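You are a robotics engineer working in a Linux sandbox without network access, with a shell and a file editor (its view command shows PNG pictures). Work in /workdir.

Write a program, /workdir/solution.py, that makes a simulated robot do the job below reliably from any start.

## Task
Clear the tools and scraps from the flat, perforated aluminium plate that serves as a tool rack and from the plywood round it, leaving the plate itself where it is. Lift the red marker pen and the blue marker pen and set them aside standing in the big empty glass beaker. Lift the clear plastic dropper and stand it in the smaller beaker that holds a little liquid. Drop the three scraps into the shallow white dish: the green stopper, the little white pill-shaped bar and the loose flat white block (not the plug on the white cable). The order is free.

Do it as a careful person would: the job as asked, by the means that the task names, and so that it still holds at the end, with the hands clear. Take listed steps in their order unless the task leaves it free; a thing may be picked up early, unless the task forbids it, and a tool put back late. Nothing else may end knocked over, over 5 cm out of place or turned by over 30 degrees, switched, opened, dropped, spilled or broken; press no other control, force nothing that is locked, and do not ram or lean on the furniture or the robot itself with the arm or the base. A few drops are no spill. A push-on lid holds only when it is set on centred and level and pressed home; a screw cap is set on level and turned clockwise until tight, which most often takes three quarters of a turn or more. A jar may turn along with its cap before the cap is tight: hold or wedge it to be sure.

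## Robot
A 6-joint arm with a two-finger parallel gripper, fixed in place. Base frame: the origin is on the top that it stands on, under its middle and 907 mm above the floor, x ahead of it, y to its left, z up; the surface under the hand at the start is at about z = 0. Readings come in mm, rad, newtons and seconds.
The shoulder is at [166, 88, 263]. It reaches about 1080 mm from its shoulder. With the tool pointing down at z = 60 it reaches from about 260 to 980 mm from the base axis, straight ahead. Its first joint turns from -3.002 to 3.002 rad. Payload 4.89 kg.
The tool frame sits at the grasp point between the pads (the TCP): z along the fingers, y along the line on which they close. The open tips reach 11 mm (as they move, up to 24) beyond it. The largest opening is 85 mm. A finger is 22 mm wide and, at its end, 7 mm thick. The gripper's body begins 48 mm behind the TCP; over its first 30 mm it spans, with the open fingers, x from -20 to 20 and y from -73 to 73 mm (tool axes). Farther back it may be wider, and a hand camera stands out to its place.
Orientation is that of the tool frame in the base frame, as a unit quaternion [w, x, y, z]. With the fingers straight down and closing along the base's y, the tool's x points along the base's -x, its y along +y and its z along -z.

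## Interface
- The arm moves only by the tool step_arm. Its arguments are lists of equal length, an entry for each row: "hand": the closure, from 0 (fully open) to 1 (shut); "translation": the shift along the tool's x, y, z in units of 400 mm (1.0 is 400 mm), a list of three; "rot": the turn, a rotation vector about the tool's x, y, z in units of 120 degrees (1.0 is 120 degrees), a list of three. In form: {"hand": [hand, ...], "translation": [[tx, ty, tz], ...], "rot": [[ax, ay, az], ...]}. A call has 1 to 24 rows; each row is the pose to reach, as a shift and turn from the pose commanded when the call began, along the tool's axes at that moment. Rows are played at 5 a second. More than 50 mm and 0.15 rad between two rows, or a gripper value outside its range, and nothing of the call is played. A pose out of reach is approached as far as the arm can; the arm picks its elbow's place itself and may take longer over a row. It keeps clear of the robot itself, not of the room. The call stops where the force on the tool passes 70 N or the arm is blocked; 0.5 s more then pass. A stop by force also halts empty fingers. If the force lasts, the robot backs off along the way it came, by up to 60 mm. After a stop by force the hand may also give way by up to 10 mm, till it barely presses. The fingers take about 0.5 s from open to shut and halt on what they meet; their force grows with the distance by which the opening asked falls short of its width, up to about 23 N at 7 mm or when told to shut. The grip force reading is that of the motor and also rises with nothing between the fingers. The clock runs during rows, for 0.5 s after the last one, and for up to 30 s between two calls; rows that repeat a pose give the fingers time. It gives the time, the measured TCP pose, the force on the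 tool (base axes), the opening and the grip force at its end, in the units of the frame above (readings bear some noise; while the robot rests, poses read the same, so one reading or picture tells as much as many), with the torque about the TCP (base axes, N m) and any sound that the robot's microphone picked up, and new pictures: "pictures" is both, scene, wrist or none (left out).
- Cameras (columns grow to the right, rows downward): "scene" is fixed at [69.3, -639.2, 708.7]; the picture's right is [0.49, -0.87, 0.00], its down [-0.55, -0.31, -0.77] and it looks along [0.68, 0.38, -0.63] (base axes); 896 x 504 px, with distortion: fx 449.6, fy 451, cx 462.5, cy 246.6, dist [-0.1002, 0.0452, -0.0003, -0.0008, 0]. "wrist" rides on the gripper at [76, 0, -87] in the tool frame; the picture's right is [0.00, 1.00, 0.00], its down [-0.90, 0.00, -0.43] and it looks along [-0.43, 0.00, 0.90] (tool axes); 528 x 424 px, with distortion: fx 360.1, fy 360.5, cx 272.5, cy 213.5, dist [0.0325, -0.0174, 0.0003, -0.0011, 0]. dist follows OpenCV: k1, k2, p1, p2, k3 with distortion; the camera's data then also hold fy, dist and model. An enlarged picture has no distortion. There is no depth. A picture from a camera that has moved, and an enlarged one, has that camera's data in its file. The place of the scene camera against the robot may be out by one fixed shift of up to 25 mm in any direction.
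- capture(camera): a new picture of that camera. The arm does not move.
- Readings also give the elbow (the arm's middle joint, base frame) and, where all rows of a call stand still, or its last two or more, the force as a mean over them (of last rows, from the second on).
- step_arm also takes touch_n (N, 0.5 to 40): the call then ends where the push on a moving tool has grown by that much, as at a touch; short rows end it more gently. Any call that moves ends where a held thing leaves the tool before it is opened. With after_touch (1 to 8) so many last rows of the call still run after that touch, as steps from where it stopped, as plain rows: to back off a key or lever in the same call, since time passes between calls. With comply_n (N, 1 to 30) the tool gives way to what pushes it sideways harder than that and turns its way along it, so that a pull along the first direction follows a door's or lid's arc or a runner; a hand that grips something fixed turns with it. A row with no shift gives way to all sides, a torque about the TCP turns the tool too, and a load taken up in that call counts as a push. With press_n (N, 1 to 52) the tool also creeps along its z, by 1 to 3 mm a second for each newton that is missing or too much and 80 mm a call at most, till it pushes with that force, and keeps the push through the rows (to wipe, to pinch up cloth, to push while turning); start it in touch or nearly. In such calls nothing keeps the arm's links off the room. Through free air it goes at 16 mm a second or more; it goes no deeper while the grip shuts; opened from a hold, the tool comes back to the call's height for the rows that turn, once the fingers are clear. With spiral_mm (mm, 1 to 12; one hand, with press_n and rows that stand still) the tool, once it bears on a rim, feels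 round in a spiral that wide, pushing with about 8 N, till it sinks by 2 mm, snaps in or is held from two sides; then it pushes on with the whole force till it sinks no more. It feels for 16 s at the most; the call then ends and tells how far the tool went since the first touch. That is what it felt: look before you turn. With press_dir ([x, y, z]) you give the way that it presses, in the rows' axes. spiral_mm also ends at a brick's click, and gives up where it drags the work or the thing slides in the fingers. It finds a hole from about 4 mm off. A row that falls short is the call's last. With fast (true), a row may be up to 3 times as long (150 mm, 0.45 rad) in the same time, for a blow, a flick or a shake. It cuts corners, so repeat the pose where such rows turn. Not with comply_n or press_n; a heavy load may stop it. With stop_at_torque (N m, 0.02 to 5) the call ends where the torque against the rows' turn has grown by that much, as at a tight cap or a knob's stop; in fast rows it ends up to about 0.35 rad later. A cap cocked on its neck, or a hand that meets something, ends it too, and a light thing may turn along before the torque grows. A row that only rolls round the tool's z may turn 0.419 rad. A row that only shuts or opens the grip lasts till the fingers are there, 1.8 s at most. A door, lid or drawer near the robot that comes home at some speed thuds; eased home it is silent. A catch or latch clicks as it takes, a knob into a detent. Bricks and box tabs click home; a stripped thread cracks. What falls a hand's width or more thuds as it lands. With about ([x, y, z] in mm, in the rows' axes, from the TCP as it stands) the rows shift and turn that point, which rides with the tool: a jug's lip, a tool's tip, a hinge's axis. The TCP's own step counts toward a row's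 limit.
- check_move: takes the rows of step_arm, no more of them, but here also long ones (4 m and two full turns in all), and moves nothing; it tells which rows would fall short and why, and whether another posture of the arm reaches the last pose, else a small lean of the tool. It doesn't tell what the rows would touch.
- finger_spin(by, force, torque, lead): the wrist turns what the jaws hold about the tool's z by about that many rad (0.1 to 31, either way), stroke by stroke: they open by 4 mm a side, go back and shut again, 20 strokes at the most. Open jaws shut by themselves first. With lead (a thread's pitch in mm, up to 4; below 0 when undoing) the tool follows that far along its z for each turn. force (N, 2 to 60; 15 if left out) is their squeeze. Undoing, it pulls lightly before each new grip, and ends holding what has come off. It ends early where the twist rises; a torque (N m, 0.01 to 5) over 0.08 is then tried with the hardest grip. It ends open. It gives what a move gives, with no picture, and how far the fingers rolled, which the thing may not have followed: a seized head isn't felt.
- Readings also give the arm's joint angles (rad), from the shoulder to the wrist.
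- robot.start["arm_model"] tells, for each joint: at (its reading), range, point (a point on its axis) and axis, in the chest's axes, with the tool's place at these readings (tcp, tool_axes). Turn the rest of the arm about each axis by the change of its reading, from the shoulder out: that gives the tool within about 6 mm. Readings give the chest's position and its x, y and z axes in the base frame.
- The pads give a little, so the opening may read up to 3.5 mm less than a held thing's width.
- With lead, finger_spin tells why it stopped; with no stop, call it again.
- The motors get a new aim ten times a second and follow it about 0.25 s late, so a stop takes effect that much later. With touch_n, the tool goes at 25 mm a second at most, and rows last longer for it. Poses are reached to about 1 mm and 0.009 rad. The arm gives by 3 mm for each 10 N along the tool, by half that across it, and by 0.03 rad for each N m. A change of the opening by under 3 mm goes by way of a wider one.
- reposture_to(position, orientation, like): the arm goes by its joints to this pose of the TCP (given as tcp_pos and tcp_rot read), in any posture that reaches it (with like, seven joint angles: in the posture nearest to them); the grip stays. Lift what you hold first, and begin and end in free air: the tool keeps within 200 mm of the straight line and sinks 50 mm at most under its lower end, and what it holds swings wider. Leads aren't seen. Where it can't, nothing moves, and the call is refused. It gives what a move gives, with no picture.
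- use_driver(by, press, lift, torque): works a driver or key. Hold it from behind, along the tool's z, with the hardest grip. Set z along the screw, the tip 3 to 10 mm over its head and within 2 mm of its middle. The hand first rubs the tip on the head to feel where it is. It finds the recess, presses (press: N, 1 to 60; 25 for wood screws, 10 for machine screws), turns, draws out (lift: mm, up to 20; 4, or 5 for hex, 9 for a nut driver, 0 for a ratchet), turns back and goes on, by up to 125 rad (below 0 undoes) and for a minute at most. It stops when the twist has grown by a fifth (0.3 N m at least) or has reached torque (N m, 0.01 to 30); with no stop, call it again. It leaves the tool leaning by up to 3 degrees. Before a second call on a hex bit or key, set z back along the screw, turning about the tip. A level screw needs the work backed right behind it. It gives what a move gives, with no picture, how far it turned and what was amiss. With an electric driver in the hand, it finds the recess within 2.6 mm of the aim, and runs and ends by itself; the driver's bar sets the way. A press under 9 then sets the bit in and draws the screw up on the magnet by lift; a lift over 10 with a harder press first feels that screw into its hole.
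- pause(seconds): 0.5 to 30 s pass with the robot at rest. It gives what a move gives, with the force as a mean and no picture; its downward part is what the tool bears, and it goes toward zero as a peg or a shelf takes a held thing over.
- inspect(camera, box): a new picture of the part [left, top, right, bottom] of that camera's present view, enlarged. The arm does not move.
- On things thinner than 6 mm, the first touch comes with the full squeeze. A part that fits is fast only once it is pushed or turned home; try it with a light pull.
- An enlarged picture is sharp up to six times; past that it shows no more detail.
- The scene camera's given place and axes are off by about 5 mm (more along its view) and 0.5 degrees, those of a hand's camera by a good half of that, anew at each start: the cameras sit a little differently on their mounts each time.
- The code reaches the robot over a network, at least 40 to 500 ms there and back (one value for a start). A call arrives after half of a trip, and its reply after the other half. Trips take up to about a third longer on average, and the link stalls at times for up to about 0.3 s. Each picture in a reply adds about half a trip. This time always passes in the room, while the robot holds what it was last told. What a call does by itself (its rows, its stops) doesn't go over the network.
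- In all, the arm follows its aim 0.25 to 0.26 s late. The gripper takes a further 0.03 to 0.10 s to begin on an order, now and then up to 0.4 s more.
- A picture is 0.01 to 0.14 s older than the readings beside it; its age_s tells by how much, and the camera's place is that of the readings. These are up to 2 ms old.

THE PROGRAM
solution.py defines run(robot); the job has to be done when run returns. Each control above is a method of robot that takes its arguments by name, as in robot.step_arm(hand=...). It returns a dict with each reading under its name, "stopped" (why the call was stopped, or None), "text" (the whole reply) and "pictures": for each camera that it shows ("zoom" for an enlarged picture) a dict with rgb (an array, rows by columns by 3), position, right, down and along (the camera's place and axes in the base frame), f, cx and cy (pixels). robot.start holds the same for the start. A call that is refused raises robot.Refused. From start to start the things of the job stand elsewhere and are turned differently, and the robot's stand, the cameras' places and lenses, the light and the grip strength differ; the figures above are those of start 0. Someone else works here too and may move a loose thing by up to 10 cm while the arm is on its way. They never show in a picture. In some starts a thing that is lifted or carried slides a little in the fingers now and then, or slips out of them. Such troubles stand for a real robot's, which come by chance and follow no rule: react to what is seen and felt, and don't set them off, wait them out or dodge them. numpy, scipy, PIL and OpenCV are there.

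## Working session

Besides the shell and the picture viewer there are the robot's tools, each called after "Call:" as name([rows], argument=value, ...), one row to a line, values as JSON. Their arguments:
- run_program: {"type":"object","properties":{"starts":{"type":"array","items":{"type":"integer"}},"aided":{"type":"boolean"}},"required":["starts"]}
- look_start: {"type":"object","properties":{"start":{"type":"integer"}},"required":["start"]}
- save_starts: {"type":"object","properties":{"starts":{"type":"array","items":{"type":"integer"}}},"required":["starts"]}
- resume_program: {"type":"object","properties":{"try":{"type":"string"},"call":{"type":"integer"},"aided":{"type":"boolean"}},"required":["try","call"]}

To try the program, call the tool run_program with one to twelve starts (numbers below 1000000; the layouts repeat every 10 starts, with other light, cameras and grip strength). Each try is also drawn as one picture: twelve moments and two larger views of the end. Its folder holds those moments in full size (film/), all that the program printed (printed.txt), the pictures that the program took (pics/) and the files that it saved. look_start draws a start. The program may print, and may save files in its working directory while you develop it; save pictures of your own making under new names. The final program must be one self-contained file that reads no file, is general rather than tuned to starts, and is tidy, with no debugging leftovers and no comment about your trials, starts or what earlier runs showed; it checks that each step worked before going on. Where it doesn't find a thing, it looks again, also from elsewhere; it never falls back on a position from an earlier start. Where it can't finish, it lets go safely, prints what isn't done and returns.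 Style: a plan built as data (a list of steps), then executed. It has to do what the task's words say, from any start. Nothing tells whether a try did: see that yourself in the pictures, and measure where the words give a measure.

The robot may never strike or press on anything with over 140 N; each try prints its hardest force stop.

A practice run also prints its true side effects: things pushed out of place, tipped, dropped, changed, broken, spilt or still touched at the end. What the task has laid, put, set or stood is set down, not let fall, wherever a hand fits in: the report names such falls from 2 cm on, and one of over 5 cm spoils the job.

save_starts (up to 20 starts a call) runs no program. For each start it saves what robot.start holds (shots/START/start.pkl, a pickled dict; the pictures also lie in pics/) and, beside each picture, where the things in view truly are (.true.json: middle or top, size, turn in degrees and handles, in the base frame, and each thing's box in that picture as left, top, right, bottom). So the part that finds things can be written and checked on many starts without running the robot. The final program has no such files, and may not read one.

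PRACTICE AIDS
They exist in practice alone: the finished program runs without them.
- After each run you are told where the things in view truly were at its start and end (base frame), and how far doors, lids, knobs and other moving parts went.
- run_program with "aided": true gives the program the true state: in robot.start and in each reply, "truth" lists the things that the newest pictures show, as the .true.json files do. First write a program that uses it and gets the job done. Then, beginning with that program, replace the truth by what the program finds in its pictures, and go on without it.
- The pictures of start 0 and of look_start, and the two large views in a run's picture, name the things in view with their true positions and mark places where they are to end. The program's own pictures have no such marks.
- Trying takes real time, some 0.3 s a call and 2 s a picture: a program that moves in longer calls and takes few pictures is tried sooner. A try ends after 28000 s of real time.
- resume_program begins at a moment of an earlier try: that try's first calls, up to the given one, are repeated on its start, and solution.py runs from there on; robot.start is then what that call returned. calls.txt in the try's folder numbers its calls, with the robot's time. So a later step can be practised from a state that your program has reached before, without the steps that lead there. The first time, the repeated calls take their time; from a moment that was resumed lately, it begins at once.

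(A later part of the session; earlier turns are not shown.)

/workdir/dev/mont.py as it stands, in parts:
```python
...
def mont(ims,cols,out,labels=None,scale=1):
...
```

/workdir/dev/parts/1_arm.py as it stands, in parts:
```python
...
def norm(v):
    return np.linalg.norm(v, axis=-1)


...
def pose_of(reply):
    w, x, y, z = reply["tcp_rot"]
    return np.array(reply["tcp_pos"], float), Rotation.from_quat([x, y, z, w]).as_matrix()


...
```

```bash
cd /workdir/runs/006_start13; cat notes.txt | cut -c1-230; cat printed.txt
```

```text
[20 47s] find dish [(array([ 692., -424.,   10.]), 0.83), (array([322.,   1.,  10.]), 0.36), (array([ 704., -430.,   10.]), 0.35)]
[20 47s] find big beaker [(array([ 308., -321.,   48.]), 0.9), (array([ 254., -283.,   48.]), 0.44), (array([ 815., -256.,   48.]), 0.42)]
[20 47s] find small beaker [(array([ 439., -608.,   36.]), 0.7), (array([ 259., -280.,   36.]), 0.44), (array([ 259., -280.,   36.]), 0.44)]
[20 47s] find red pen [(array([ 652., -325.,    9.]), 0.78), (array([ 668., -306.,   10.]), 0.25), (array([ 598., -395.,    7.]), 0.16)]
[20 47s] find blue pen [(array([ 806., -365.,    9.]), 0.66), (array([ 806., -365.,    9.]), 0.66), (array([ 789., -349.,    9.]), 0.25)]
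[20 47s] find dropper [(array([ 776., -245.,    5.]), 0.73), (array([ 885., -133.,   18.]), 0.5), (array([ 649., -293.,    4.]), 0.34)]
[20 47s] find stopper [(array([ 817., -322.,    8.]), 0.64), (array([ 817., -322.,    8.]), 0.63)]
[20 47s] find block [(array([ 609., -264.,    5.]), 0.93), (array([ 808., -366.,    6.]), 0.35), (array([ 778., -338.,    8.]), 0.34)]
[20 47s] find bar [(array([ 865., -332.,   17.]), 0.85), (array([ 537., -364.,    3.]), 0.61), (array([ 621., -462.,    5.]), 0.57)]
[27 86s] examine stopper [ 816.2 -322.    10. ] [-0.98  0.21 -0.  ] 0.88 0.77
[27 86s] grasp stopper [ 813.7 -322.9   38.9] [-0.97  0.21 -0.09] [ 0.1   0.04 -0.99] gap 26.3 sink 6.3 cost 0.6 Hold(first=-9.200000000000001, last=9.200000000000001, width=13, crosswise=False, foot=0, cost=0.0)
[30 99s] hover stopper [ 0.3  0.  -0. ] 0.8 0.6 gap 26.2
[32 105s]   STOPPED stopped in row 11: the force on the tool changed by as much as was asked; the commanded pose now lies on the row's line, as far along as the tool got
[32 105s] lowered 2.203432433342435 [0.2 0.8 4.2] [-0.4, -0.3, 0.0] tipz 8.5
[34 108s] shut 14.5 37.9 [-1.0, 0.8, 0.6] tipz 10.4
[38 114s] sight dish [ 692.6 -424.6    9.5] [ 0.1 -0.5  0. ] 0.77
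[40 117s] over dish [-0.3  0.2  0. ] 0.65
[42 122s]   STOPPED stopped in row 4: the force on the tool changed by as much as was asked; the commanded pose now lies on the row's line, as far along as the tool got
[42 122s] laid 6.58689701186448 [0.4, 0.0, -0.3] 14.3
[55 142s] examine block [ 609.4 -263.3    4. ] [ 1.   -0.01  0.  ] 0.95 0.94
[55 142s] grasp block [ 618.6 -263.1   28.4] [ 1.   -0.01 -0.07] [-0.07 -0.   -1.  ] gap 31.2 sink 5.2 cost 0.8 Hold(first=-16.0, last=16.0, width=20, crosswise=False, foot=0, cost=0.0)
[59 161s] hover block [-0.2  0.2  0. ] 0.87 0.85 gap 31.1
[61 167s] lowered None [-0.7  0.2  4.2] [-0.5, -0.1, -0.3] tipz -0.1
[62 170s] shut 19.8 38.1 [-0.3, 0.4, 2.2] tipz -0.3
[66 176s] sight dish [ 692.5 -424.4    9.5] [-0.1  0.2  0. ] 0.74
[69 183s] over dish [-0.2 -0.   0. ] 0.63
[71 188s]   STOPPED stopped in row 7: the force on the tool changed by as much as was asked; the commanded pose now lies on the row's line, as far along as the tool got
[71 188s] laid 6.193408560521782 [-0.8, -0.7, 0.2] 19.8
[84 210s] examine bar [ 864.2 -331.7   16.9] [-0.49  0.87 -0.  ] 0.95 0.88
[84 210s] grasp bar [ 863.6 -331.    41.2] [-0.49  0.87 -0.02] [ 0.02 -0.01 -1.  ] gap 21.6 sink 5.7 cost 0.7 Hold(first=-10, last=10, width=8.5, crosswise=False, foot=0, cost=0.0)
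[87 223s] hover bar [-0.3  0.1  0. ] 0.88 0.79 gap 21.5
[89 229s] lowered None [0.6 0.2 4.9] [0.9, 0.4, -1.5] tipz 11.7
[90 231s] shut 8.8 37.5 [0.5, -0.9, 0.1] tipz 11.8
[94 238s] sight dish [ 691.9 -424.4    9.5] [-0.6 -0.   0. ] 0.74
[96 241s] over dish [-0.9  0.6  0. ] 0.59
[98 246s]   STOPPED stopped in row 5: the force on the tool changed by as much as was asked; the commanded pose now lies on the row's line, as far along as the tool got
[98 246s] laid 6.586022116387337 [0.1, 0.7, 0.4] 8.8
[111 267s] examine blue pen [ 806.6 -365.5    8.9] [-0.73  0.68 -0.02] 0.89 0.76
[111 267s] grasp blue pen [ 765.9 -327.2   31. ] [-0.7   0.66 -0.27] [ 0.19 -0.18 -0.96] gap 29.6 sink 5.0 cost 0.0 Hold(first=30, last=54, width=16.6, crosswise=False, foot=-1, cost=0.0)
[114 284s] hover blue pen [ 0.6  0.3 -0.2] 0.74 0.6 gap 30.1
[116 290s] lowered None [0.3 0.4 4.6] [0.6, -0.4, -0.8] tipz 0.5
[117 293s] shut 16.8 37.2 [-0.6, -0.2, 0.1] tipz -0.1
[121 301s] sight big beaker [ 308.1 -320.6   47.5] [-0.3  0.6  0. ] 0.84
[122 301s] in hand [-48.1  -0.   31.8] [ 0.97  0.   -0.25] -> [-46.5  -0.6  30.7] [ 0.97  0.01 -0.24] 0.43
[122 301s] placing [[ 302. -283.  237.] [ 302. -283.  209.] [ 301. -282.  191.] [ 307. -309.  124.]] [-0.19  0.77 -0.61] [-0.07  0.38  0.92] 1.9
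[126 314s]   STOPPED stopped in row 6: the force on the tool changed by as much as was asked; the commanded pose now lies on the row's line, as far along as the tool got
[126 314s] stood 7.205926776020334 [-0.5, 0.0, 0.8] 16.8
[138 331s] standing [ 303.1 -312.    69.5] [-0.08  0.42  0.9 ] 0.37
[145 343s] examine red pen [ 651.8 -325.8    9. ] [0.64 0.76 0.01] 0.9 0.81
[145 343s] grasp red pen [ 687.5 -283.5   32.3] [ 0.63  0.74 -0.24] [-0.16 -0.19 -0.97] gap 29.6 sink 5.0 cost 0.0 Hold(first=30, last=54, width=16.6, crosswise=False, foot=-1, cost=0.0)
[149 356s] hover red pen [ 1.9  0.  -0.4] 0.65 0.5 gap 29.6
[151 362s]   STOPPED stopped in row 8: the force on the tool changed by as much as was asked; the commanded pose now lies on the row's line, as far along as the tool got
[151 362s] lowered 3.8783127241237985 [0.1 0.1 1.1] [-1.1, -0.8, 1.0] tipz 5.4
[153 365s] shut 16.7 37.9 [0.2, -0.8, -0.2] tipz 5.7
[157 374s] sight big beaker [ 308.  -320.3   47.5] [-0.1  0.3  0. ] 0.76
[158 374s] in hand [-48.5   0.   35.8] [ 0.97 -0.   -0.25] -> [-47.   -1.2  34.9] [ 0.97  0.01 -0.23] 0.43
[158 374s] placing [[ 316. -320.  286.] [ 316. -320.  214.] [ 327. -321.  195.] [ 326. -331.  129.]] [ 0.02  0.92 -0.4 ] [0.01 0.16 0.99] 3.6
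[163 391s]   STOPPED stopped in row 8: the force on the tool changed by as much as was asked; the commanded pose now lies on the row's line, as far along as the tool got
[163 391s] stood 5.16987954730223 [-0.4, 0.0, -0.1] 16.7
[175 410s] standing [ 317.9 -307.2   70.1] [-0.12  0.31  0.94] 0.34
[182 422s] examine dropper [ 775.5 -245.6    4. ] [ 0.7   0.71 -0.04] 0.92 0.82
[182 422s] grasp dropper [ 730.6 -291.2   29.6] [-0.69 -0.69 -0.21] [ 0.14  0.15 -0.98] gap 25.6 sink 5.0 cost 0.1 Hold(first=-63, last=-45, width=12.7, crosswise=False, foot=1, cost=0.0)
[185 428s] hover dropper [ 0.6  0.1 -0.3] 0.88 0.86 gap 25.0
[187 434s]   STOPPED stopped in row 10: the force on the tool changed by as much as was asked; the commanded pose now lies on the row's line, as far along as the tool got
[187 434s] lowered 1.2004666069431131 [1.5 0.1 3.6] [0.6, -0.1, 0.2] tipz -0.2
[189 437s] shut 12.9 33.5 [-0.2, 0.1, -0.8] tipz 0.2
[193 445s] sight small beaker [ 439.8 -609.8   36.5] [ 0.6 -1.5  0. ] 0.78
[194 445s] in hand [-58.7  -0.   35.7] [-0.97 -0.    0.24] -> [-56.5   0.2  39.1] [-0.95  0.    0.3 ] 0.49
[194 445s] placing [[ 389. -631.  231.] [ 389. -631.  203.] [ 391. -630.  186.] [ 412. -620.  140.]] [-0.62 -0.43 -0.66] [ 0.42  0.2  -0.89] 1.6
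[198 457s]   STOPPED stopped in row 9: the force on the tool changed by as much as was asked; the commanded pose now lies on the row's line, as far along as the tool got
[198 457s] stood 4.965134434451926 [0.2, -0.4, 0.0] 12.9
[210 474s] standing [ 419.8 -619.5   74.2] [ 0.48  0.21 -0.85] 0.38
```

View /workdir/runs/006_start13/film.png

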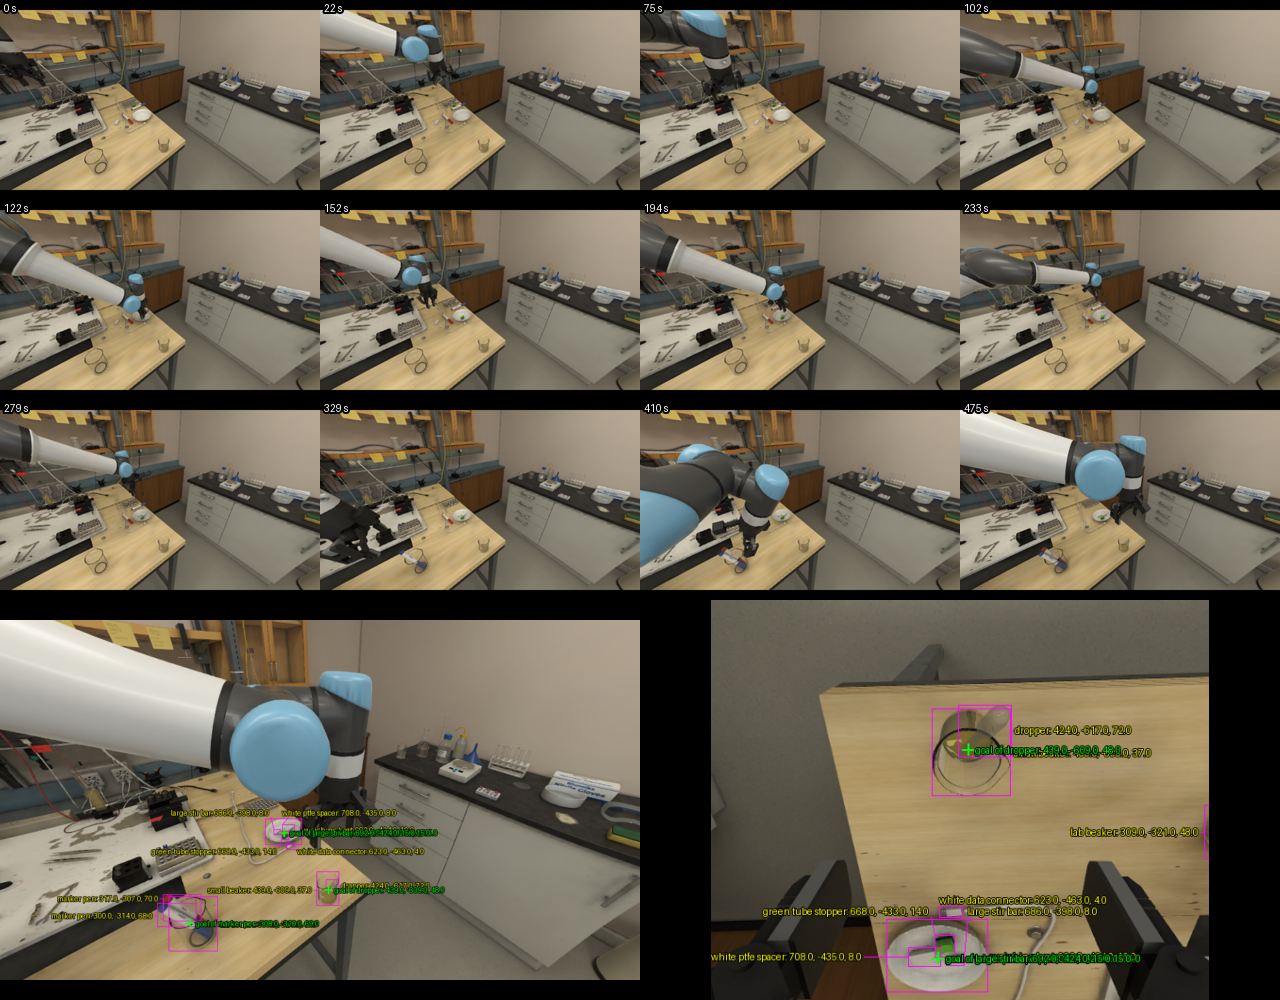

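Call:
run_program(starts=[10,11,12,14,15,16,17,18,19], aided=true)

```text
start 10: the program ran to its end; ended at 429 s after 216 calls; force stops 0; side effects: none; picture: runs/007_start10/film.png
truly, at the start (base frame, mm): marker pen middle [639.0, -148.0, 19.0], turned 134.0 degrees; lab beaker middle [571.0, -551.0, 48.0], turned -144.0 degrees; marker pen middle [879.0, -304.0, 21.0], turned 42.0 degrees; dropper middle [737.0, -240.0, 9.0], turned 119.0 degrees; small beaker middle [532.0, -457.0, 37.0], turned -46.0 degrees; green tube stopper middle [747.0, -115.0, 10.0], turned -91.0 degrees; weighing boat middle [693.0, -424.0, 10.0], turned -45.0 degrees; white ptfe spacer middle [517.0, -285.0, 4.0], turned 36.0 degrees; large stir bar middle [853.0, -301.0, 16.0], turned -165.0 degrees
truly, at the end (base frame, mm): marker pen middle [566.0, -567.0, 70.0], turned 26.0 degrees; lab beaker middle [571.0, -551.0, 48.0], turned -145.0 degrees; marker pen middle [556.0, -554.0, 70.0], turned 34.0 degrees; dropper middle [530.0, -476.0, 71.0], turned 91.0 degrees; small beaker middle [532.0, -457.0, 37.0], turned -46.0 degrees; green tube stopper middle [667.0, -431.0, 14.0], turned -122.0 degrees; weighing boat middle [693.0, -424.0, 10.0], turned -45.0 degrees; white ptfe spacer middle [709.0, -434.0, 8.0], turned 149.0 degrees; large stir bar middle [688.0, -399.0, 8.0], turned 148.0 degrees; white data cable middle [695.0, -271.0, 6.0]; white data connector middle [623.0, -462.0, 4.0], turned -40.0 degrees; aluminum well plate middle [853.0, -279.0, 6.0], turned -45.0 degrees; aluminum vial block middle [516.0, -131.0, 33.0], turned -45.0 degrees; vial cap middle [517.0, -93.0, 65.0], turned -45.0 degrees; white data connector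 middle [942.0, -103.0, 16.0], turned 27.0 degrees; vial cap middle [504.0, -80.0, 65.0], turned -45.0 degrees
bar: there is too little room for the fingers

start 11: the program ran to its end; ended at 486 s after 207 calls; force stops 0; side effects: none; picture: runs/007_start11/film.png
truly, at the start (base frame, mm): marker pen middle [675.0, -193.0, 19.0], turned -28.0 degrees; lab beaker middle [338.0, -379.0, 48.0], turned -91.0 degrees; marker pen middle [848.0, -406.0, 15.0], turned -110.0 degrees; dropper middle [811.0, -280.0, 7.0], turned 45.0 degrees; small beaker middle [571.0, -623.0, 37.0], turned 144.0 degrees; green tube stopper middle [816.0, -343.0, 10.0], turned -156.0 degrees; weighing boat middle [729.0, -459.0, 10.0], turned -45.0 degrees; white ptfe spacer middle [669.0, -232.0, 4.0], turned -160.0 degrees; reaction vial cap middle [338.0, 298.0, 151.0], turned -55.0 degrees; clamp jaw middle [349.0, 311.0, 123.0], turned to -0.8 degrees (shut -3.0, open 25.0); reaction vial middle [338.0, 298.0, 118.0], turned -55.0 degrees; open vial middle [461.0, -55.0, 58.0], turned -45.0 degrees; second tweezer leg middle [512.0, 168.0, 18.0], turned to 0.0 degrees (shut 0.0, open 4.0); capillary fitting middle [359.0, 62.0, 17.0], turned 46.0 degrees; small wrench middle [388.0, 47.0, 15.0], turned 26.0 degrees; ferrule middle [479.0, 194.0, 17.0], turned -48.0 degrees
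truly, at the end (base frame, mm): marker pen middle [326.0, -376.0, 72.0], turned -104.0 degrees; lab beaker middle [338.0, -379.0, 48.0], turned -91.0 degrees; marker pen middle [334.0, -396.0, 70.0], turned 29.0 degrees; dropper middle [563.0, -634.0, 72.0], turned 44.0 degrees; small beaker middle [575.0, -620.0, 37.0], turned 142.0 degrees; green tube stopper middle [701.0, -465.0, 14.0], turned -122.0 degrees; weighing boat middle [729.0, -460.0, 10.0], turned -45.0 degrees; white ptfe spacer middle [744.0, -471.0, 8.0], turned -32.0 degrees; large stir bar middle [724.0, -435.0, 8.0], turned -33.0 degrees; white data connector middle [659.0, -498.0, 4.0], turned -40.0 degrees; white data cable middle [732.0, -307.0, 6.0]
truly, parts that move: clamp jaw turns from -3 (shut) to 25 (open) degrees: -0.8 at the start, -0.8 to -0.8 on the way, -0.8 at the end; second tweezer leg turns from 0 (shut) to 4 (open) degrees: 0 at the start, 0 to 0 on the way, 0 at the end

start 12: the program ran to its end; ended at 281 s after 121 calls; force stops 0; side effects: marker is still touched; picture: runs/007_start12/film.png
truly, at the start (base frame, mm): marker pen middle [848.0, -205.0, 21.0], turned 45.0 degrees; lab beaker middle [272.0, -318.0, 48.0], turned 92.0 degrees; marker pen middle [824.0, -336.0, 9.0], turned -102.0 degrees; dropper middle [811.0, -210.0, 7.0], turned 45.0 degrees; small beaker middle [450.0, -572.0, 37.0], turned -56.0 degrees; green tube stopper middle [887.0, -224.0, 22.0], turned -27.0 degrees; weighing boat middle [728.0, -389.0, 10.0], turned -45.0 degrees; white ptfe spacer middle [697.0, -198.0, 4.0], turned -122.0 degrees; large stir bar middle [971.0, -244.0, 4.0], turned -146.0 degrees
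truly, at the end (base frame, mm): marker pen middle [304.0, -287.0, 245.0], turned -56.0 degrees; lab beaker middle [272.0, -318.0, 48.0], turned 92.0 degrees; marker pen middle [288.0, -314.0, 71.0], turned -178.0 degrees; dropper middle [811.0, -210.0, 7.0], turned 45.0 degrees; small beaker middle [450.0, -572.0, 37.0], turned -56.0 degrees; green tube stopper middle [703.0, -397.0, 14.0], turned -118.0 degrees; weighing boat middle [728.0, -389.0, 10.0], turned -45.0 degrees; white ptfe spacer middle [697.0, -198.0, 4.0], turned -122.0 degrees; large stir bar middle [971.0, -244.0, 4.0], turned -146.0 degrees; open vial middle [442.0, -3.0, 58.0], turned -45.0 degrees; vial cap middle [539.0, -45.0, 65.0], turned -45.0 degrees; vial cap middle [552.0, -58.0, 65.0], turned -45.0 degrees; aluminum vial block middle [552.0, -96.0, 33.0], turned -45.0 degrees; open vial middle [461.0, 16.0, 58.0], turned -45.0 degrees; sample vial middle [539.0, -45.0, 49.0], turned -45.0 degrees; sample vial middle [552.0, -58.0, 49.0], turned -45.0 degrees
block: there is too little room for the fingers
bar: there is too little room for the fingers
red pen: the arm did not get where it was sent

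start 14: the program ran to its end; ended at 442 s after 213 calls; force stops 0; side effects: none; picture: runs/007_start14/film.png
truly, at the start (base frame, mm): marker pen middle [822.0, -172.0, 18.0], turned -107.0 degrees; lab beaker middle [360.0, -381.0, 48.0], turned -17.0 degrees; marker pen middle [915.0, -342.0, 21.0], turned 45.0 degrees; dropper middle [682.0, -264.0, 7.0], turned -62.0 degrees; small beaker middle [393.0, -544.0, 37.0], turned -46.0 degrees; green tube stopper middle [837.0, -409.0, 10.0], turned -164.0 degrees; weighing boat middle [728.0, -460.0, 10.0], turned -45.0 degrees; white ptfe spacer middle [592.0, -337.0, 4.0], turned 145.0 degrees; large stir bar middle [811.0, -374.0, 4.0], turned 68.0 degrees
truly, at the end (base frame, mm): marker pen middle [822.0, -172.0, 18.0], turned -107.0 degrees; lab beaker middle [360.0, -381.0, 48.0], turned -17.0 degrees; marker pen middle [353.0, -389.0, 69.0], turned 44.0 degrees; dropper middle [408.0, -534.0, 72.0], turned -145.0 degrees; small beaker middle [393.0, -544.0, 37.0], turned -46.0 degrees; green tube stopper middle [702.0, -465.0, 14.0], turned -122.0 degrees; weighing boat middle [728.0, -460.0, 10.0], turned -45.0 degrees; white ptfe spacer middle [744.0, -471.0, 8.0], turned 148.0 degrees; large stir bar middle [723.0, -433.0, 9.0], turned 149.0 degrees; screw middle [796.0, -238.0, 5.0], turned -25.0 degrees; white data cable middle [731.0, -308.0, 6.0]; aluminum well plate middle [888.0, -314.0, 6.0], turned -45.0 degrees; white data connector middle [978.0, -138.0, 16.0], turned 30.0 degrees; black power connector middle [979.0, -44.0, 18.0], turned -102.0 degrees; aluminum vial block middle [552.0, -167.0, 33.0], turned -45.0 degrees; vial cap middle [552.0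, -129.0, 65.0], turned -45.0 degrees
block: there is too little room for the fingers
red pen: it is no longer where it was
red pen: it is no longer where it was
red pen: it is no longer where it was

start 15: the program ran to its end; ended at 390 s after 208 calls; force stops 0; side effects: none; picture: runs/007_start15/film.png
truly, at the start (base frame, mm): marker pen middle [788.0, -84.0, 20.0], turned 61.0 degrees; lab beaker middle [442.0, -264.0, 48.0], turned -127.0 degrees; marker pen middle [887.0, -242.0, 21.0], turned 48.0 degrees; dropper middle [776.0, -174.0, 7.0], turned 45.0 degrees; small beaker middle [411.0, -494.0, 37.0], turned 173.0 degrees; green tube stopper middle [798.0, -247.0, 10.0], turned -40.0 degrees; weighing boat middle [716.0, -358.0, 10.0], turned 45.0 degrees; white ptfe spacer middle [637.0, -166.0, 4.0], turned -31.0 degrees; large stir bar middle [840.0, -184.0, 16.0], turned 144.0 degrees; white data connector middle [623.0, -392.0, 4.0], turned -40.0 degrees
truly, at the end (base frame, mm): marker pen middle [431.0, -251.0, 72.0], turned -146.0 degrees; lab beaker middle [442.0, -264.0, 48.0], turned -127.0 degrees; marker pen middle [437.0, -277.0, 69.0], turned 49.0 degrees; dropper middle [396.0, -504.0, 72.0], turned 28.0 degrees; small beaker middle [411.0, -494.0, 37.0], turned 173.0 degrees; green tube stopper middle [692.0, -367.0, 14.0], turned -117.0 degrees; weighing boat middle [716.0, -358.0, 10.0], turned 45.0 degrees; white ptfe spacer middle [732.0, -366.0, 8.0], turned -27.0 degrees; large stir bar middle [707.0, -338.0, 8.0], turned 153.0 degrees; white data connector middle [623.0, -392.0, 4.0], turned -40.0 degrees

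start 16: the program ran to its end; ended at 424 s after 206 calls; force stops 0; side effects: none; picture: runs/007_start16/film.png
truly, at the start (base frame, mm): marker pen middle [705.0, -124.0, 9.0], turned -120.0 degrees; lab beaker middle [229.0, -326.0, 48.0], turned -4.0 degrees; marker pen middle [879.0, -306.0, 21.0], turned 45.0 degrees; dropper middle [672.0, -214.0, 7.0], turned -43.0 degrees; small beaker middle [484.0, -628.0, 37.0], turned 175.0 degrees; green tube stopper middle [863.0, -240.0, 22.0], turned -45.0 degrees; weighing boat middle [693.0, -424.0, 10.0], turned -45.0 degrees; white ptfe spacer middle [643.0, -241.0, 4.0], turned -38.0 degrees; large stir bar middle [854.0, -369.0, 4.0], turned 92.0 degrees; white data connector middle [623.0, -463.0, 4.0], turned -40.0 degrees
truly, at the end (base frame, mm): marker pen middle [705.0, -124.0, 9.0], turned -120.0 degrees; lab beaker middle [229.0, -326.0, 48.0], turned -4.0 degrees; marker pen middle [221.0, -331.0, 69.0], turned 19.0 degrees; dropper middle [497.0, -615.0, 72.0], turned -132.0 degrees; small beaker middle [484.0, -628.0, 37.0], turned 175.0 degrees; green tube stopper middle [668.0, -431.0, 14.0], turned -122.0 degrees; weighing boat middle [693.0, -424.0, 10.0], turned -45.0 degrees; white ptfe spacer middle [710.0, -436.0, 8.0], turned -32.0 degrees; large stir bar middle [685.0, -400.0, 8.0], turned 148.0 degrees; screw middle [761.0, -203.0, 5.0], turned -25.0 degrees; white data cable middle [696.0, -272.0, 6.0]; aluminum vial block middle [516.0, -132.0, 33.0], turned -45.0 degrees; vial cap middle [516.0, -93.0, 65.0], turned -45.0 degrees; vial cap middle [504.0, -81.0, 65.0], turned -45.0 degrees; sample vial middle [504.0, -81.0, 49.0], turned -45.0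 degrees; aluminum well plate middle [853.0, -279.0, 6.0], turned -45.0 degrees
red pen: it is no longer where it was
red pen: it is no longer where it was
red pen: it is no longer where it was

start 17: the program did not end by itself; ended at 264 s after 111 calls; force stops 0; side effects: none; picture: runs/007_start17/film.png
truly, at the start (base frame, mm): marker pen middle [589.0, -227.0, 9.0], turned -13.0 degrees; lab beaker middle [308.0, -339.0, 48.0], turned -177.0 degrees; marker pen middle [839.0, -331.0, 15.0], turned -114.0 degrees; dropper middle [731.0, -132.0, 3.0], turned 71.0 degrees; small beaker middle [522.0, -380.0, 37.0], turned 22.0 degrees; green tube stopper middle [871.0, -230.0, 22.0], turned 168.0 degrees; weighing boat middle [728.0, -389.0, 10.0], turned -45.0 degrees; white ptfe spacer middle [790.0, -123.0, 4.0], turned -121.0 degrees; large stir bar middle [818.0, -254.0, 4.0], turned -145.0 degrees; vial cap middle [552.0, -58.0, 65.0], turned -45.0 degrees; aluminum vial block middle [552.0, -96.0, 33.0], turned -45.0 degrees; vial cap middle [539.0, -45.0, 65.0], turned -45.0 degrees; sample vial middle [552.0, -58.0, 49.0], turned -45.0 degrees; open vial middle [442.0, -3.0, 58.0], turned -45.0 degrees; sample vial middle [539.0, -45.0, 49.0], turned -45.0 degrees; white data connector middle [659.0, -427.0, 4.0], turned -40.0 degrees
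truly, at the end (base frame, mm): marker pen middle [589.0, -227.0, 9.0], turned -13.0 degrees; lab beaker middle [308.0, -339.0, 48.0], turned -177.0 degrees; marker pen middle [839.0, -331.0, 15.0], turned -114.0 degrees; dropper middle [731.0, -132.0, 3.0], turned 71.0 degrees; small beaker middle [522.0, -380.0, 37.0], turned 22.0 degrees; green tube stopper middle [704.0, -397.0, 14.0], turned 62.0 degrees; weighing boat middle [729.0, -389.0, 10.0], turned -45.0 degrees; white ptfe spacer middle [747.0, -398.0, 8.0], turned -28.0 degrees; large stir bar middle [722.0, -363.0, 8.0], turned 151.0 degrees; aluminum well plate middle [888.0, -243.0, 6.0], turned -45.0 degrees; white data cable middle [731.0, -237.0, 6.0]; screw middle [796.0, -167.0, 5.0], turned -25.0 degrees; white data connector middle [659.0, -427.0, 4.0], turned -40.0 degrees; white data connector middle [978.0, -67.0, 16.0], turned 30.0 degrees; aluminum vial block middle [552.0, -96.0, 33.0], turned -45.0 degrees; vial cap middle [552.0, -58.0, 65.0], turned -45.0 degrees

start 18: the program ran to its end; ended at 423 s after 212 calls; force stops 0; side effects: none; picture: runs/007_start18/film.png
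truly, at the start (base frame, mm): marker pen middle [679.0, -98.0, 9.0], turned -150.0 degrees; lab beaker middle [549.0, -568.0, 48.0], turned -130.0 degrees; marker pen middle [844.0, -271.0, 21.0], turned 45.0 degrees; dropper middle [574.0, -159.0, 12.0], turned -173.0 degrees; small beaker middle [286.0, -383.0, 37.0], turned 23.0 degrees; green tube stopper middle [827.0, -205.0, 22.0], turned -45.0 degrees; weighing boat middle [658.0, -389.0, 10.0], turned -45.0 degrees; white ptfe spacer middle [692.0, -280.0, 4.0], turned 2.0 degrees; large stir bar middle [750.0, -314.0, 4.0], turned 58.0 degrees; open vial middle [390.0, 16.0, 58.0], turned -45.0 degrees; open vial middle [371.0, -3.0, 58.0], turned -45.0 degrees; vial cap middle [468.0, -45.0, 65.0], turned -45.0 degrees; vial cap middle [481.0, -58.0, 65.0], turned -45.0 degrees; sample vial middle [468.0, -45.0, 49.0], turned -45.0 degrees; sample vial middle [481.0, -58.0, 49.0], turned -45.0 degrees; washer middle [375.0, 27.0, 14.0], turned -47.0 degrees
truly, at the end (base frame, mm): marker pen middle [532.0, -566.0, 70.0], turned 48.0 degrees; lab beaker middle [549.0, -568.0, 48.0], turned -130.0 degrees; marker pen middle [542.0, -581.0, 69.0], turned 43.0 degrees; dropper middle [305.0, -375.0, 71.0], turned -167.0 degrees; small beaker middle [286.0, -383.0, 37.0], turned 23.0 degrees; green tube stopper middle [633.0, -396.0, 14.0], turned -121.0 degrees; weighing boat middle [658.0, -389.0, 10.0], turned -45.0 degrees; white ptfe spacer middle [674.0, -399.0, 8.0], turned -31.0 degrees; large stir bar middle [653.0, -365.0, 8.0], turned -31.0 degrees; white data connector middle [588.0, -427.0, 4.0], turned -40.0 degrees

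start 19: the program ran to its end; ended at 433 s after 228 calls; force stops 0; side effects: none; picture: runs/007_start19/film.png
truly, at the start (base frame, mm): marker pen middle [715.0, -207.0, 13.0], turned 106.0 degrees; lab beaker middle [357.0, -418.0, 48.0], turned -145.0 degrees; marker pen middle [816.0, -373.0, 16.0], turned -145.0 degrees; dropper middle [636.0, -357.0, 5.0], turned 17.0 degrees; small beaker middle [477.0, -533.0, 37.0], turned 42.0 degrees; green tube stopper middle [896.0, -243.0, 10.0], turned -41.0 degrees; weighing boat middle [693.0, -425.0, 10.0], turned -45.0 degrees; white ptfe spacer middle [768.0, -336.0, 4.0], turned -91.0 degrees; large stir bar middle [789.0, -295.0, 4.0], turned -124.0 degrees; vial cap middle [517.0, -93.0, 65.0], turned -45.0 degrees; vial cap middle [504.0, -80.0, 65.0], turned -45.0 degrees; aluminum vial block middle [516.0, -131.0, 33.0], turned -45.0 degrees; white data connector middle [623.0, -462.0, 4.0], turned -40.0 degrees; white data cable middle [696.0, -272.0, 6.0]; sample vial middle [517.0, -93.0, 49.0], turned -45.0 degrees; sample vial middle [504.0, -80.0, 49.0], turned -45.0 degrees
truly, at the end (base frame, mm): marker pen middle [342.0, -417.0, 69.0], turned 54.0 degrees; lab beaker middle [357.0, -418.0, 48.0], turned -145.0 degrees; marker pen middle [366.0, -427.0, 69.0], turned 172.0 degrees; dropper middle [460.0, -543.0, 71.0], turned 35.0 degrees; small beaker middle [477.0, -533.0, 37.0], turned 42.0 degrees; green tube stopper middle [667.0, -432.0, 14.0], turned -122.0 degrees; weighing boat middle [693.0, -425.0, 10.0], turned -45.0 degrees; white ptfe spacer middle [709.0, -435.0, 8.0], turned -32.0 degrees; large stir bar middle [688.0, -398.0, 8.0], turned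 -31.0 degrees; white data cable middle [696.0, -272.0, 6.0]; white data connector middle [623.0, -462.0, 4.0], turned -40.0 degrees; aluminum well plate middle [853.0, -279.0, 6.0], turned -45.0 degrees; aluminum vial block middle [516.0, -131.0, 33.0], turned -45.0 degrees; vial cap middle [517.0, -93.0, 65.0], turned -45.0 degrees; vial cap middle [504.0, -80.0, 65.0], turned -45.0 degrees
block: there is too little room for the fingers
bar: there is too little room for the fingers
```

```bash
cd /workdir/runs; cat 007_start17/printed.txt | tail -20; tail -5 007_start17/notes.txt | cut -c1-200; tail -3 007_start17/calls.txt | cut -c1-300; ls -la 007_start17; echo; grep -v "force on the tool changed" 007_start12/notes.txt | tail -n +10 | cut -c1-190; du -sh .; df -h /workdir | tail -1
```

```text
[90 230s] shut 8.8 10.1 [-0.2, 0.5, -0.1] tipz 0.9
[94 235s] sight dish [ 728.1 -388.4    9.5] [-0.1  0.1  0. ] 0.73
[96 238s] over dish [-2.2  1.1  0. ] 0.6
[98 243s]   STOPPED stopped in row 6: the force on the tool changed by as much as was asked; the commanded pose now lies on the row's line, as far along as the tool got
[98 243s] laid 6.338626838301021 [-0.9, -0.3, -0.3] 8.8
109 260.9 s capture
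110 263.4 s step_arm
111 263.6 s capture
total 1448
drwxr-xr-x  4 agent agent    4096 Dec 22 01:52 .
drwxr-xr-x 24 agent agent    4096 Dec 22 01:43 ..
-rw-r--r--  1 agent agent    2155 Jan  1  1970 calls.txt
drwxr-xr-x  2 agent agent    4096 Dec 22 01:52 film
-rw-r--r--  1 agent agent 1451745 Jan  1  1970 film.png
-rw-r--r--  1 agent agent    3726 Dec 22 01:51 notes.txt
drwxr-xr-x  2 agent agent    4096 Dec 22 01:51 pics
-rw-r--r--  1 agent agent       0 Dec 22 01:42 printed.txt
-rw-r--r--  1 agent agent    1045 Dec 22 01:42 solution.py

[27 80s] examine stopper [ 887.4 -224.    20.1] [0.44 0.9  0.  ] 0.83 0.62
[27 80s] grasp stopper [ 887.1 -224.1   49.1] [-0.44 -0.9  -0.01] [ 0.01  0.   -1.  ] gap 26.1 sink 7.0 cost 0.6 Hold(first=-9.200000000000001, last=9.200000000000001, width=13, crosswise=Fa
[31 95s] hover stopper [-1.  -0.6  0. ] 0.78 0.54 gap 26.6
[33 101s] lowered None [ 0.6 -1.   6.6] [0.2, 0.1, -0.3] tipz 18.1
[34 103s] shut 14.4 30.1 [0.3, 0.2, -0.1] tipz 17.5
[38 108s] sight dish [ 727.8 -389.2    9.5] [ 0.4 -0.1  0. ] 0.7
[40 111s] over dish [-0.7  0.4  0. ] 0.6
[42 116s] laid 4.891138820852738 [0.6, -0.5, 0.4] 14.4
[55 133s] examine block [ 696.4 -198.1    3. ] [0.53 0.85 0.  ] 0.96 0.93
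[55 133s] grasp block [ 697.6 -195.    27.5] [-0.51 -0.85  0.09] [-0.05 -0.08 -1.  ] gap 29.7 sink 5.0 cost 3.4 Hold(first=-16.0, last=16.0, width=20, crosswise=False, foot=0, cost=0.0)
[55 133s] PRINT block: there is too little room for the fingers
[63 150s] examine bar [ 970.2 -244.4    5.4] [0.83 0.56 0.  ] 0.95 0.92
[63 150s] grasp bar [ 967.2 -246.7   28.1] [-0.85 -0.4  -0.34] [ 0.26  0.25 -0.93] gap 24.2 sink 3.1 cost 13.8 Hold(first=-10, last=10, width=8.5, crosswise=False, foot=0, cost=0.0)
[63 150s] PRINT bar: there is too little room for the fingers
[71 168s] examine blue pen [ 824.5 -336.4    9.5] [ 0.22  0.98 -0.  ] 0.9 0.81
[71 168s] grasp blue pen [ 835.3 -283.3   32.4] [ 0.21  0.94 -0.25] [-0.01 -0.26 -0.97] gap 29.8 sink 5.0 cost 1.0 Hold(first=30, last=54, width=16.6, crosswise=False, foot=-1, cost=0.0)
[75 187s] hover blue pen [ 1.8 -0.1 -0.5] 0.66 0.55 gap 30.4
[77 193s] lowered None [ 1.6 -0.2  4.7] [0.6, 0.1, -1.1] tipz 0.7
[78 195s] shut 17.0 28.9 [-0.3, 0.1, 0.5] tipz 0.5
[83 206s] sight big beaker [ 272.2 -316.2   47.5] [0.2 0.3 0. ] 0.86
[84 206s] in hand [-48.1  -0.   31.5] [ 0.97  0.   -0.26] -> [-41.5  -1.7  30.8] [ 0.97  0.02 -0.23] 0.44
[84 206s] placing [[ 311. -317.  237.] [ 311. -317.  209.] [ 312. -317.  191.] [ 284. -317.  124.]] [ 0.79 -0.01 -0.61] [ 0.39 -0.01  0.92] 1.8
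[84 206s] route 0.9 0.69
[88 218s] stood None [0.4, 0.2, 0.1] 17.0
[99 232s] standing [ 287.4 -315.8   70.9] [0.3  0.   0.95] 0.46
[106 245s] examine red pen [ 846.9 -203.5   20.9] [-0.71 -0.71 -0.  ] 0.88 0.78
[106 245s] grasp red pen [ 807.6 -242.7   43.8] [-0.69 -0.68 -0.25] [ 0.18  0.18 -0.97] gap 29.6 sink 5.0 cost 0.0 Hold(first=30, last=54, width=16.6, crosswise=False, foot=-1, cost=0.0)
[110 256s] hover red pen [ 1.7 -0.8 -0.4] 0.72 0.57 gap 29.4
[112 262s] lowered None [1.1 0.1 4.4] [-0.7, -0.3, -0.4] tipz 13.4
[113 264s] shut 16.8 28.9 [-0.5, -1.1, -0.3] tipz 12.8
[117 272s] sight big beaker [ 272.2 -316.9   47.5] [-0.1 -0.7  0. ] 0.79
[118 272s] in hand [-49.1   0.   31.6] [ 0.97  0.   -0.25] -> [-49.7  -1.3  19.4] [ 1.    0.01 -0.  ] 0.37
[118 272s] placing [[ 270. -329.  289.] [ 270. -329.  213.] [ 272. -340.  193.] [ 265. -340.  128.]] [ 0.9   0.26 -0.35] [0.11 0.01 0.99] 4.1
[120 280s] PRINT red pen: the arm did not get where it was sent
949M	.
/dev/vda        252G  2.5G   79G   4% /
```

```bash
cd /workdir/runs; for k in hover lowered "in hand" standing "route" "stood"; do echo "== $k"; for d in 007*; do grep -h "\] $k" $d/notes.txt | sed "s/^\[[0-9]* [0-9]*s\] $k//" | python3 -c "
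import sys,re
o=[]
for l in sys.stdin:
    l=l.strip()
    k='$k'
    if k=='hover': m=re.match(r'(.*?) \[(.*?)\] (\S+) (\S+)',l); v=m[2].split(); o.append('%s:%s,%s %s'%(m[1][:3],v[0],v[1],m[3]))
    elif k=='lowered': e=l.split()[0]; o.append((e if e=='None' else '%.1f'%float(e))+'/'+l.split()[-1])
    elif k=='stood': o.append(l.split()[0][:4])
    elif k in('standing',): o.append(l.split()[-1])
    elif k=='in hand': o.append(re.sub(r'\s+',' ',l))
    else: o.append(l)
print('$d'[-2:],' | '.join(o))"; done; done
```

```text
== hover
10 sto:-0.1,0.3 0.82 | blo:0.3,-0.4 0.88 | blu:0.3,-1. 0.75 | red:1.2,-0.3 0.74 | dro:0.6,0.1 0.85 | bar:-0.8,0.2 0.88
11 sto:-0.,0.2 0.82 | blo:0.,-0.2 0.88 | bar:-0.3,0. 0.88 | blu:1.,0. 0.64 | red:-0.2,-0.2 0.63 | dro:0.5,0.2 0.88
12 sto:-1.,-0.6 0.78 | blu:1.8,-0.1 0.66 | red:1.7,-0.8 0.72
14 sto:-0.4,0.3 0.82 | bar:-0.3,0. 0.89 | blu:0.3,0.5 0.75 | red:0.6,0.3 0.42 | dro:-0.5,0.2 0.79 | blo:-0.3,0.5 0.88 | red:0.4,-0.1 0.42 | red:0.1,-0.1 0.42
15 sto:-1.,-0.4 0.82 | blo:-0.4,0.1 0.89 | bar:0.6,0.5 0.89 | blu:0.8,-1.1 0.75 | red:0.6,-0.2 0.76 | dro:-0.3,0.1 0.88
16 sto:-0.9,-0.1 0.82 | blo:-0.7,-0.4 0.88 | bar:0.1,0.1 0.88 | blu:0.7,0.4 0.75 | red:1.,-1.1 0.39 | dro:-0.3,-0.1 0.87 | red:1.1,0.7 0.39 | red:1.3,-0.5 0.39
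17 sto:-0.6,0.2 0.83 | blo:-0.8,0.7 0.88 | bar:-1.2,-0.1 0.89
18 sto:-0.9,0. 0.82 | blo:-0.4,0.1 0.88 | bar:-0.3,-0.2 0.89 | blu:0.1,-0.3 0.75 | red:-1.4,0.1 0.66 | dro:0.6,-0.4 0.73
19 sto:-1.1,-0. 0.82 | blu:2.,-0.2 0.65 | red:0.9,-0.6 0.75 | dro:0.5,0. 0.88 | blo:0.3,0.3 0.89 | bar:-1.5,0.3 0.77
== lowered
10 None/6.4 | 1.0/-0.1 | None/11.7 | None/5.2 | 1.7/-0.3 | None/11.7
11 None/8.7 | None/-0.3 | None/11.6 | None/13.1 | None/1.9 | None/-0.1
12 None/18.1 | None/0.7 | None/13.4
14 None/6.5 | 2.0/-0.2 | None/11.5 | None/-0.1 | 1.2/-0.2
15 None/7.0 | 1.9/-0.2 | None/11.6 | None/12.1 | None/10.2 | 0.5/-0.1
16 None/19.2 | 1.8/-0.3 | None/-0.5 | None/11.8 | 1.2/-0.3
17 None/19.1 | None/-0.5 | 2.2/-0.2
18 None/19.1 | None/-0.2 | 0.4/-0.2 | None/12.8 | None/1.6 | 1.8/-0.2
19 3.1/7.6 | None/12.8 | None/7.8 | 4.2/1.9 | 1.5/-0.5 | 2.0/-0.3
== in hand
10 [-48.3 0. 31.3] [ 0.97 -0. -0.26] -> [-51. 0.3 15.5] [ 1. -0. 0.03] 0.36 | [-47.4 0. 32.8] [ 0.97 0. -0.24] -> [-45.5 -0.1 34.3] [ 0.96 0. -0.27] 0.43 | [-56.5 -0. 36.9] [-0.97 0. 0.25] -> [-44.1 -0. 52.6] [-0.86 -0. 0.51] 0.53
11 [-48.5 -0. 31.4] [ 0.97 0. -0.25] -> [-46.1 -0.9 30. ] [ 0.97 0.01 -0.24] 0.43 | [49.4 -0. 31.6] [ 0.97 -0. 0.25] -> [47.1 -0.6 36.7] [ 0.94 -0.01 0.34] 0.52 | [-57.9 0. 35.2] [-0.97 0. 0.25] -> [-49. -0. 47.9] [-0.89 0. 0.46] 0.48
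12 [-48.1 -0. 31.5] [ 0.97 0. -0.26] -> [-41.5 -1.7 30.8] [ 0.97 0.02 -0.23] 0.44 | [-49.1 0. 31.6] [ 0.97 0. -0.25] -> [-49.7 -1.3 19.4] [ 1. 0.01 -0. ] 0.37
14 [-49.7 -0. 31.8] [ 0.97 -0. -0.26] -> [-51.6 0.1 19.9] [ 1. -0. -0.05] 0.37 | [-52.9 0. 26.4] [-0.99 -0. 0.14] -> [-40.8 -0. 25.3] [-0.99 0. 0.11] 0.37
15 [-48.8 0. 31. ] [ 0.97 -0. -0.25] -> [-44.4 0. 28.7] [ 0.98 -0. -0.21] 0.37 | [-50.1 0. 31.3] [ 0.97 -0. -0.24] -> [-44.8 0.1 28.5] [ 0.99 -0. -0.17] 0.37 | [-59.2 -0. 35.3] [-0.97 0. 0.24] -> [-52.1 -0.2 46.3] [-0.91 0. 0.42] 0.49
16 [-48.9 -0. 31.2] [ 0.97 -0. -0.26] -> [-50.8 0.6 18.3] [ 1. -0. -0.02] 0.37 | [-54.7 0. 33.9] [-0.98 -0. 0.22] -> [-54.8 -0.2 33.4] [-0.98 -0.01 0.21] 0.43
17 
18 [-49.2 -0. 31.6] [ 0.97 -0. -0.25] -> [-46. -0.3 29.8] [ 0.98 -0. -0.2 ] 0.37 | [-44.6 -0. 29.8] [ 0.97 0. -0.24] -> [-44. -1.6 28.8] [ 0.97 0.02 -0.23] 0.41 | [-58.5 0. 37.2] [-0.97 -0. 0.25] -> [-48.6 -0.2 50.2] [-0.89 -0. 0.47] 0.52
19 [-48.4 0. 30. ] [ 0.97 0. -0.24] -> [-42.4 -0.2 27.6] [ 0.98 0. -0.18] 0.42 | [-49.8 0. 31.7] [ 0.97 0. -0.25] -> [-44.9 -0.5 29. ] [ 0.99 0.01 -0.17] 0.38 | [-59.5 -0. 43.4] [-0.96 -0. 0.29] -> [-51.2 0.3 54.6] [-0.88 0. 0.47] 0.49
== standing
10 0.3 | 0.22 | 0.55
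11 0.26 | 0.19 | 0.26
12 0.46
14 0.31 | 0.84
15 0.29 | 0.25 | 0.35
16 0.23 | 0.73
17 
18 0.29 | 0.31 | 0.85
19 0.37 | 0.28 | 0.28
== route
10 
11 
12 0.9 0.69
14 
15 
16 
17 
18 
19 
== stood
10 7.58 | 7.13 | 5.26
11 7.38 | None | 1.48
12 None
14 6.86 | 5.09
15 7.67 | 4.54 | 4.89
16 7.54 | 5.52
17 
18 8.06 | 5.31 | 4.69
19 6.55 | 5.82 | 4.62
```

View /workdir/dev/m0.png

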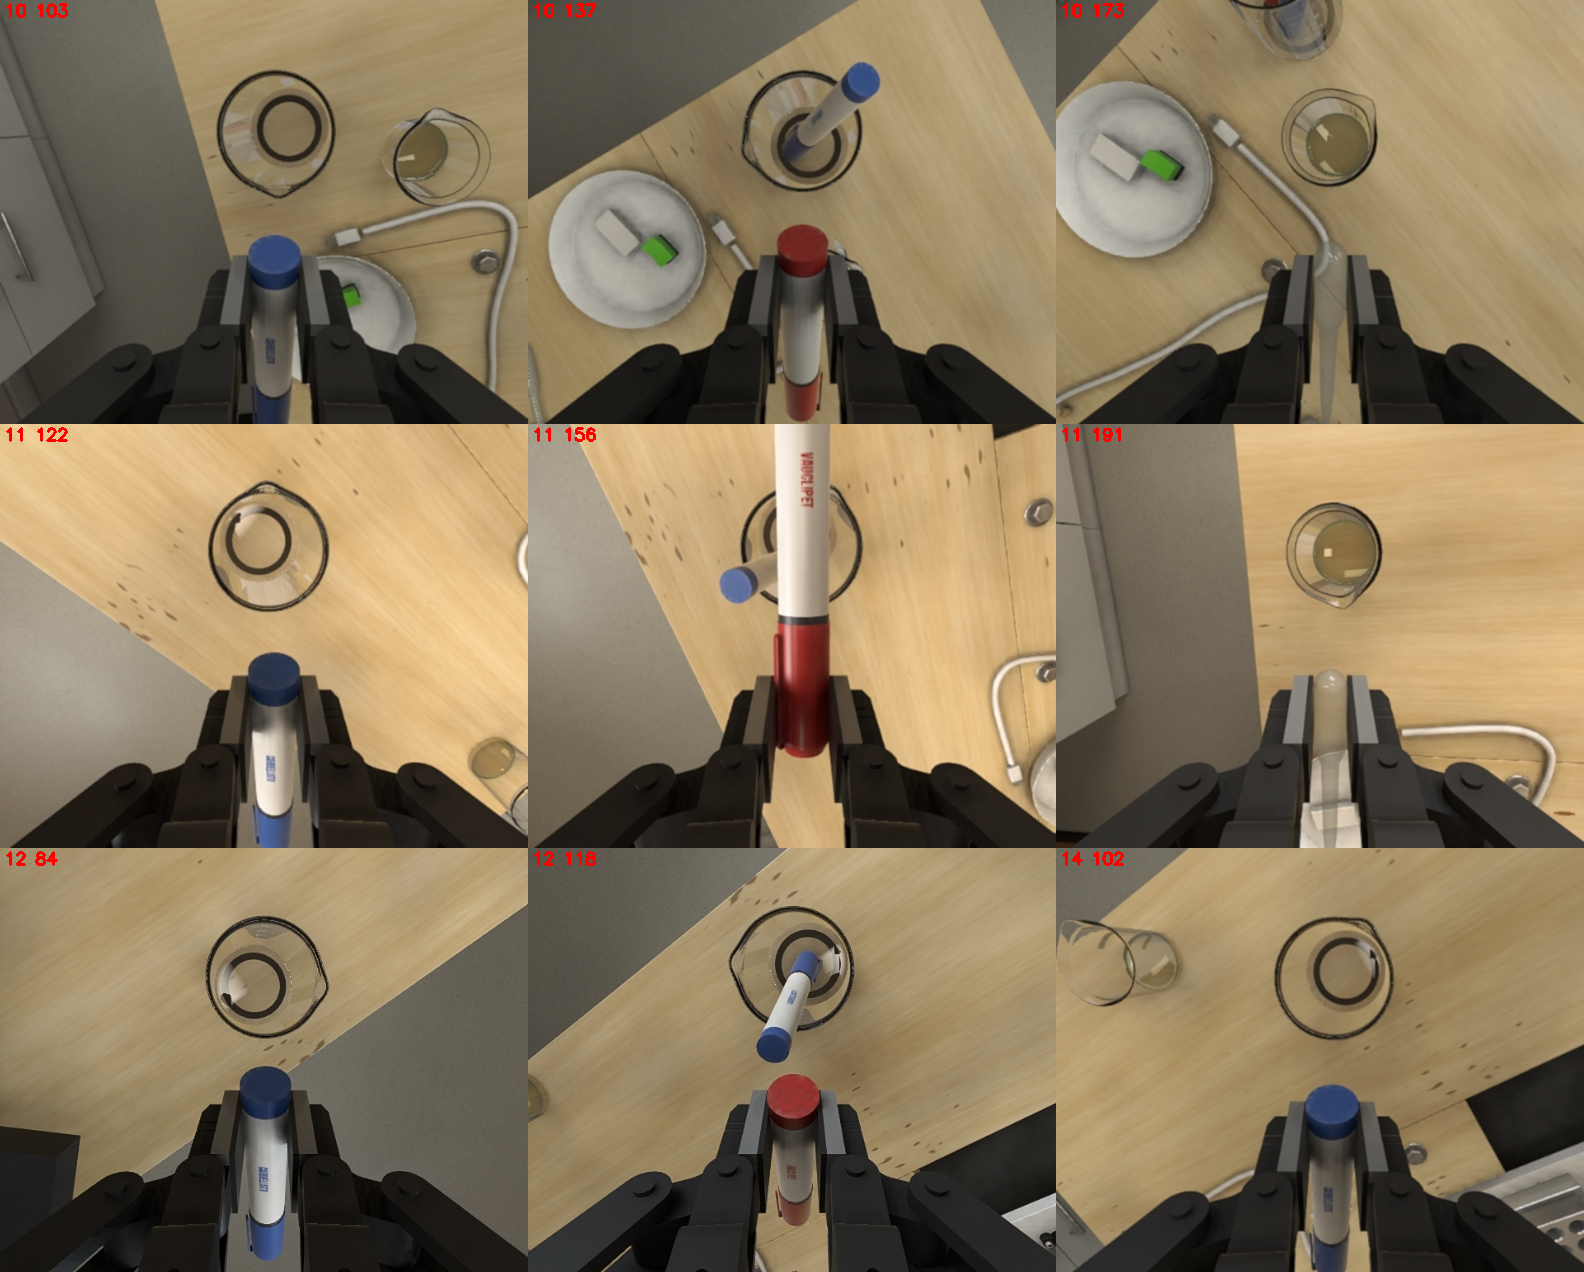

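```bash
cd /workdir/dev; cat > t6.py <<'E'
from lg import *
for d in sorted(glob.glob('/workdir/runs/%s*'%sys.argv[1])):
    d=d.split('/')[-1]
    try: log,notes=rd(d)
    except Exception: continue
    for i,l in notes:
        if l.startswith('in hand'):
            o=[]
            for j in caps(log,i-1,i+5):
                r=rep(log,j); p,R=pose_of(r)
                c=[t for n,t in log[j][2]['truth'].items() if ('pen' in t['name'].split() or 'dropper' in n) and norm(np.array(t['centre'])-p)<90]
                if c:
                    t=min(c,key=lambda t:norm(np.array(t['centre'])-p)); o.append('%s'%((np.array(t['centre'])-p)@R).round(0))
                else: o.append('-')
            print(d[-2:],i,re.sub(r'\s+',' ',l[8:]),' true',*o)
E
python t6.py 007; python - <<'E'
from lg import *
ims=[];lab=[]
for d,i in (('007_start10',103),('007_start12',84),('007_start11',191),('007_start11',156)):
    log,notes=rd(d)
    for j in caps(log,i+1,i+22)[:5]: ims.append(pic(log,j)); lab.append(d[-2:]+' %d'%j)
mont(ims,5,'m0.png',lab,0.7)
E
```

```text
Traceback (most recent call last):
  File "/workdir/dev/t6.py", line 11, in <module>
    c=[t for n,t in log[j][2]['truth'].items() if ('pen' in t['name'].split() or 'dropper' in n) and norm(np.array(t['centre'])-p)<90]
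                    ^^^^^^^^^^^^^^^^^^^^^^^^
AttributeError: 'list' object has no attribute 'items'
```

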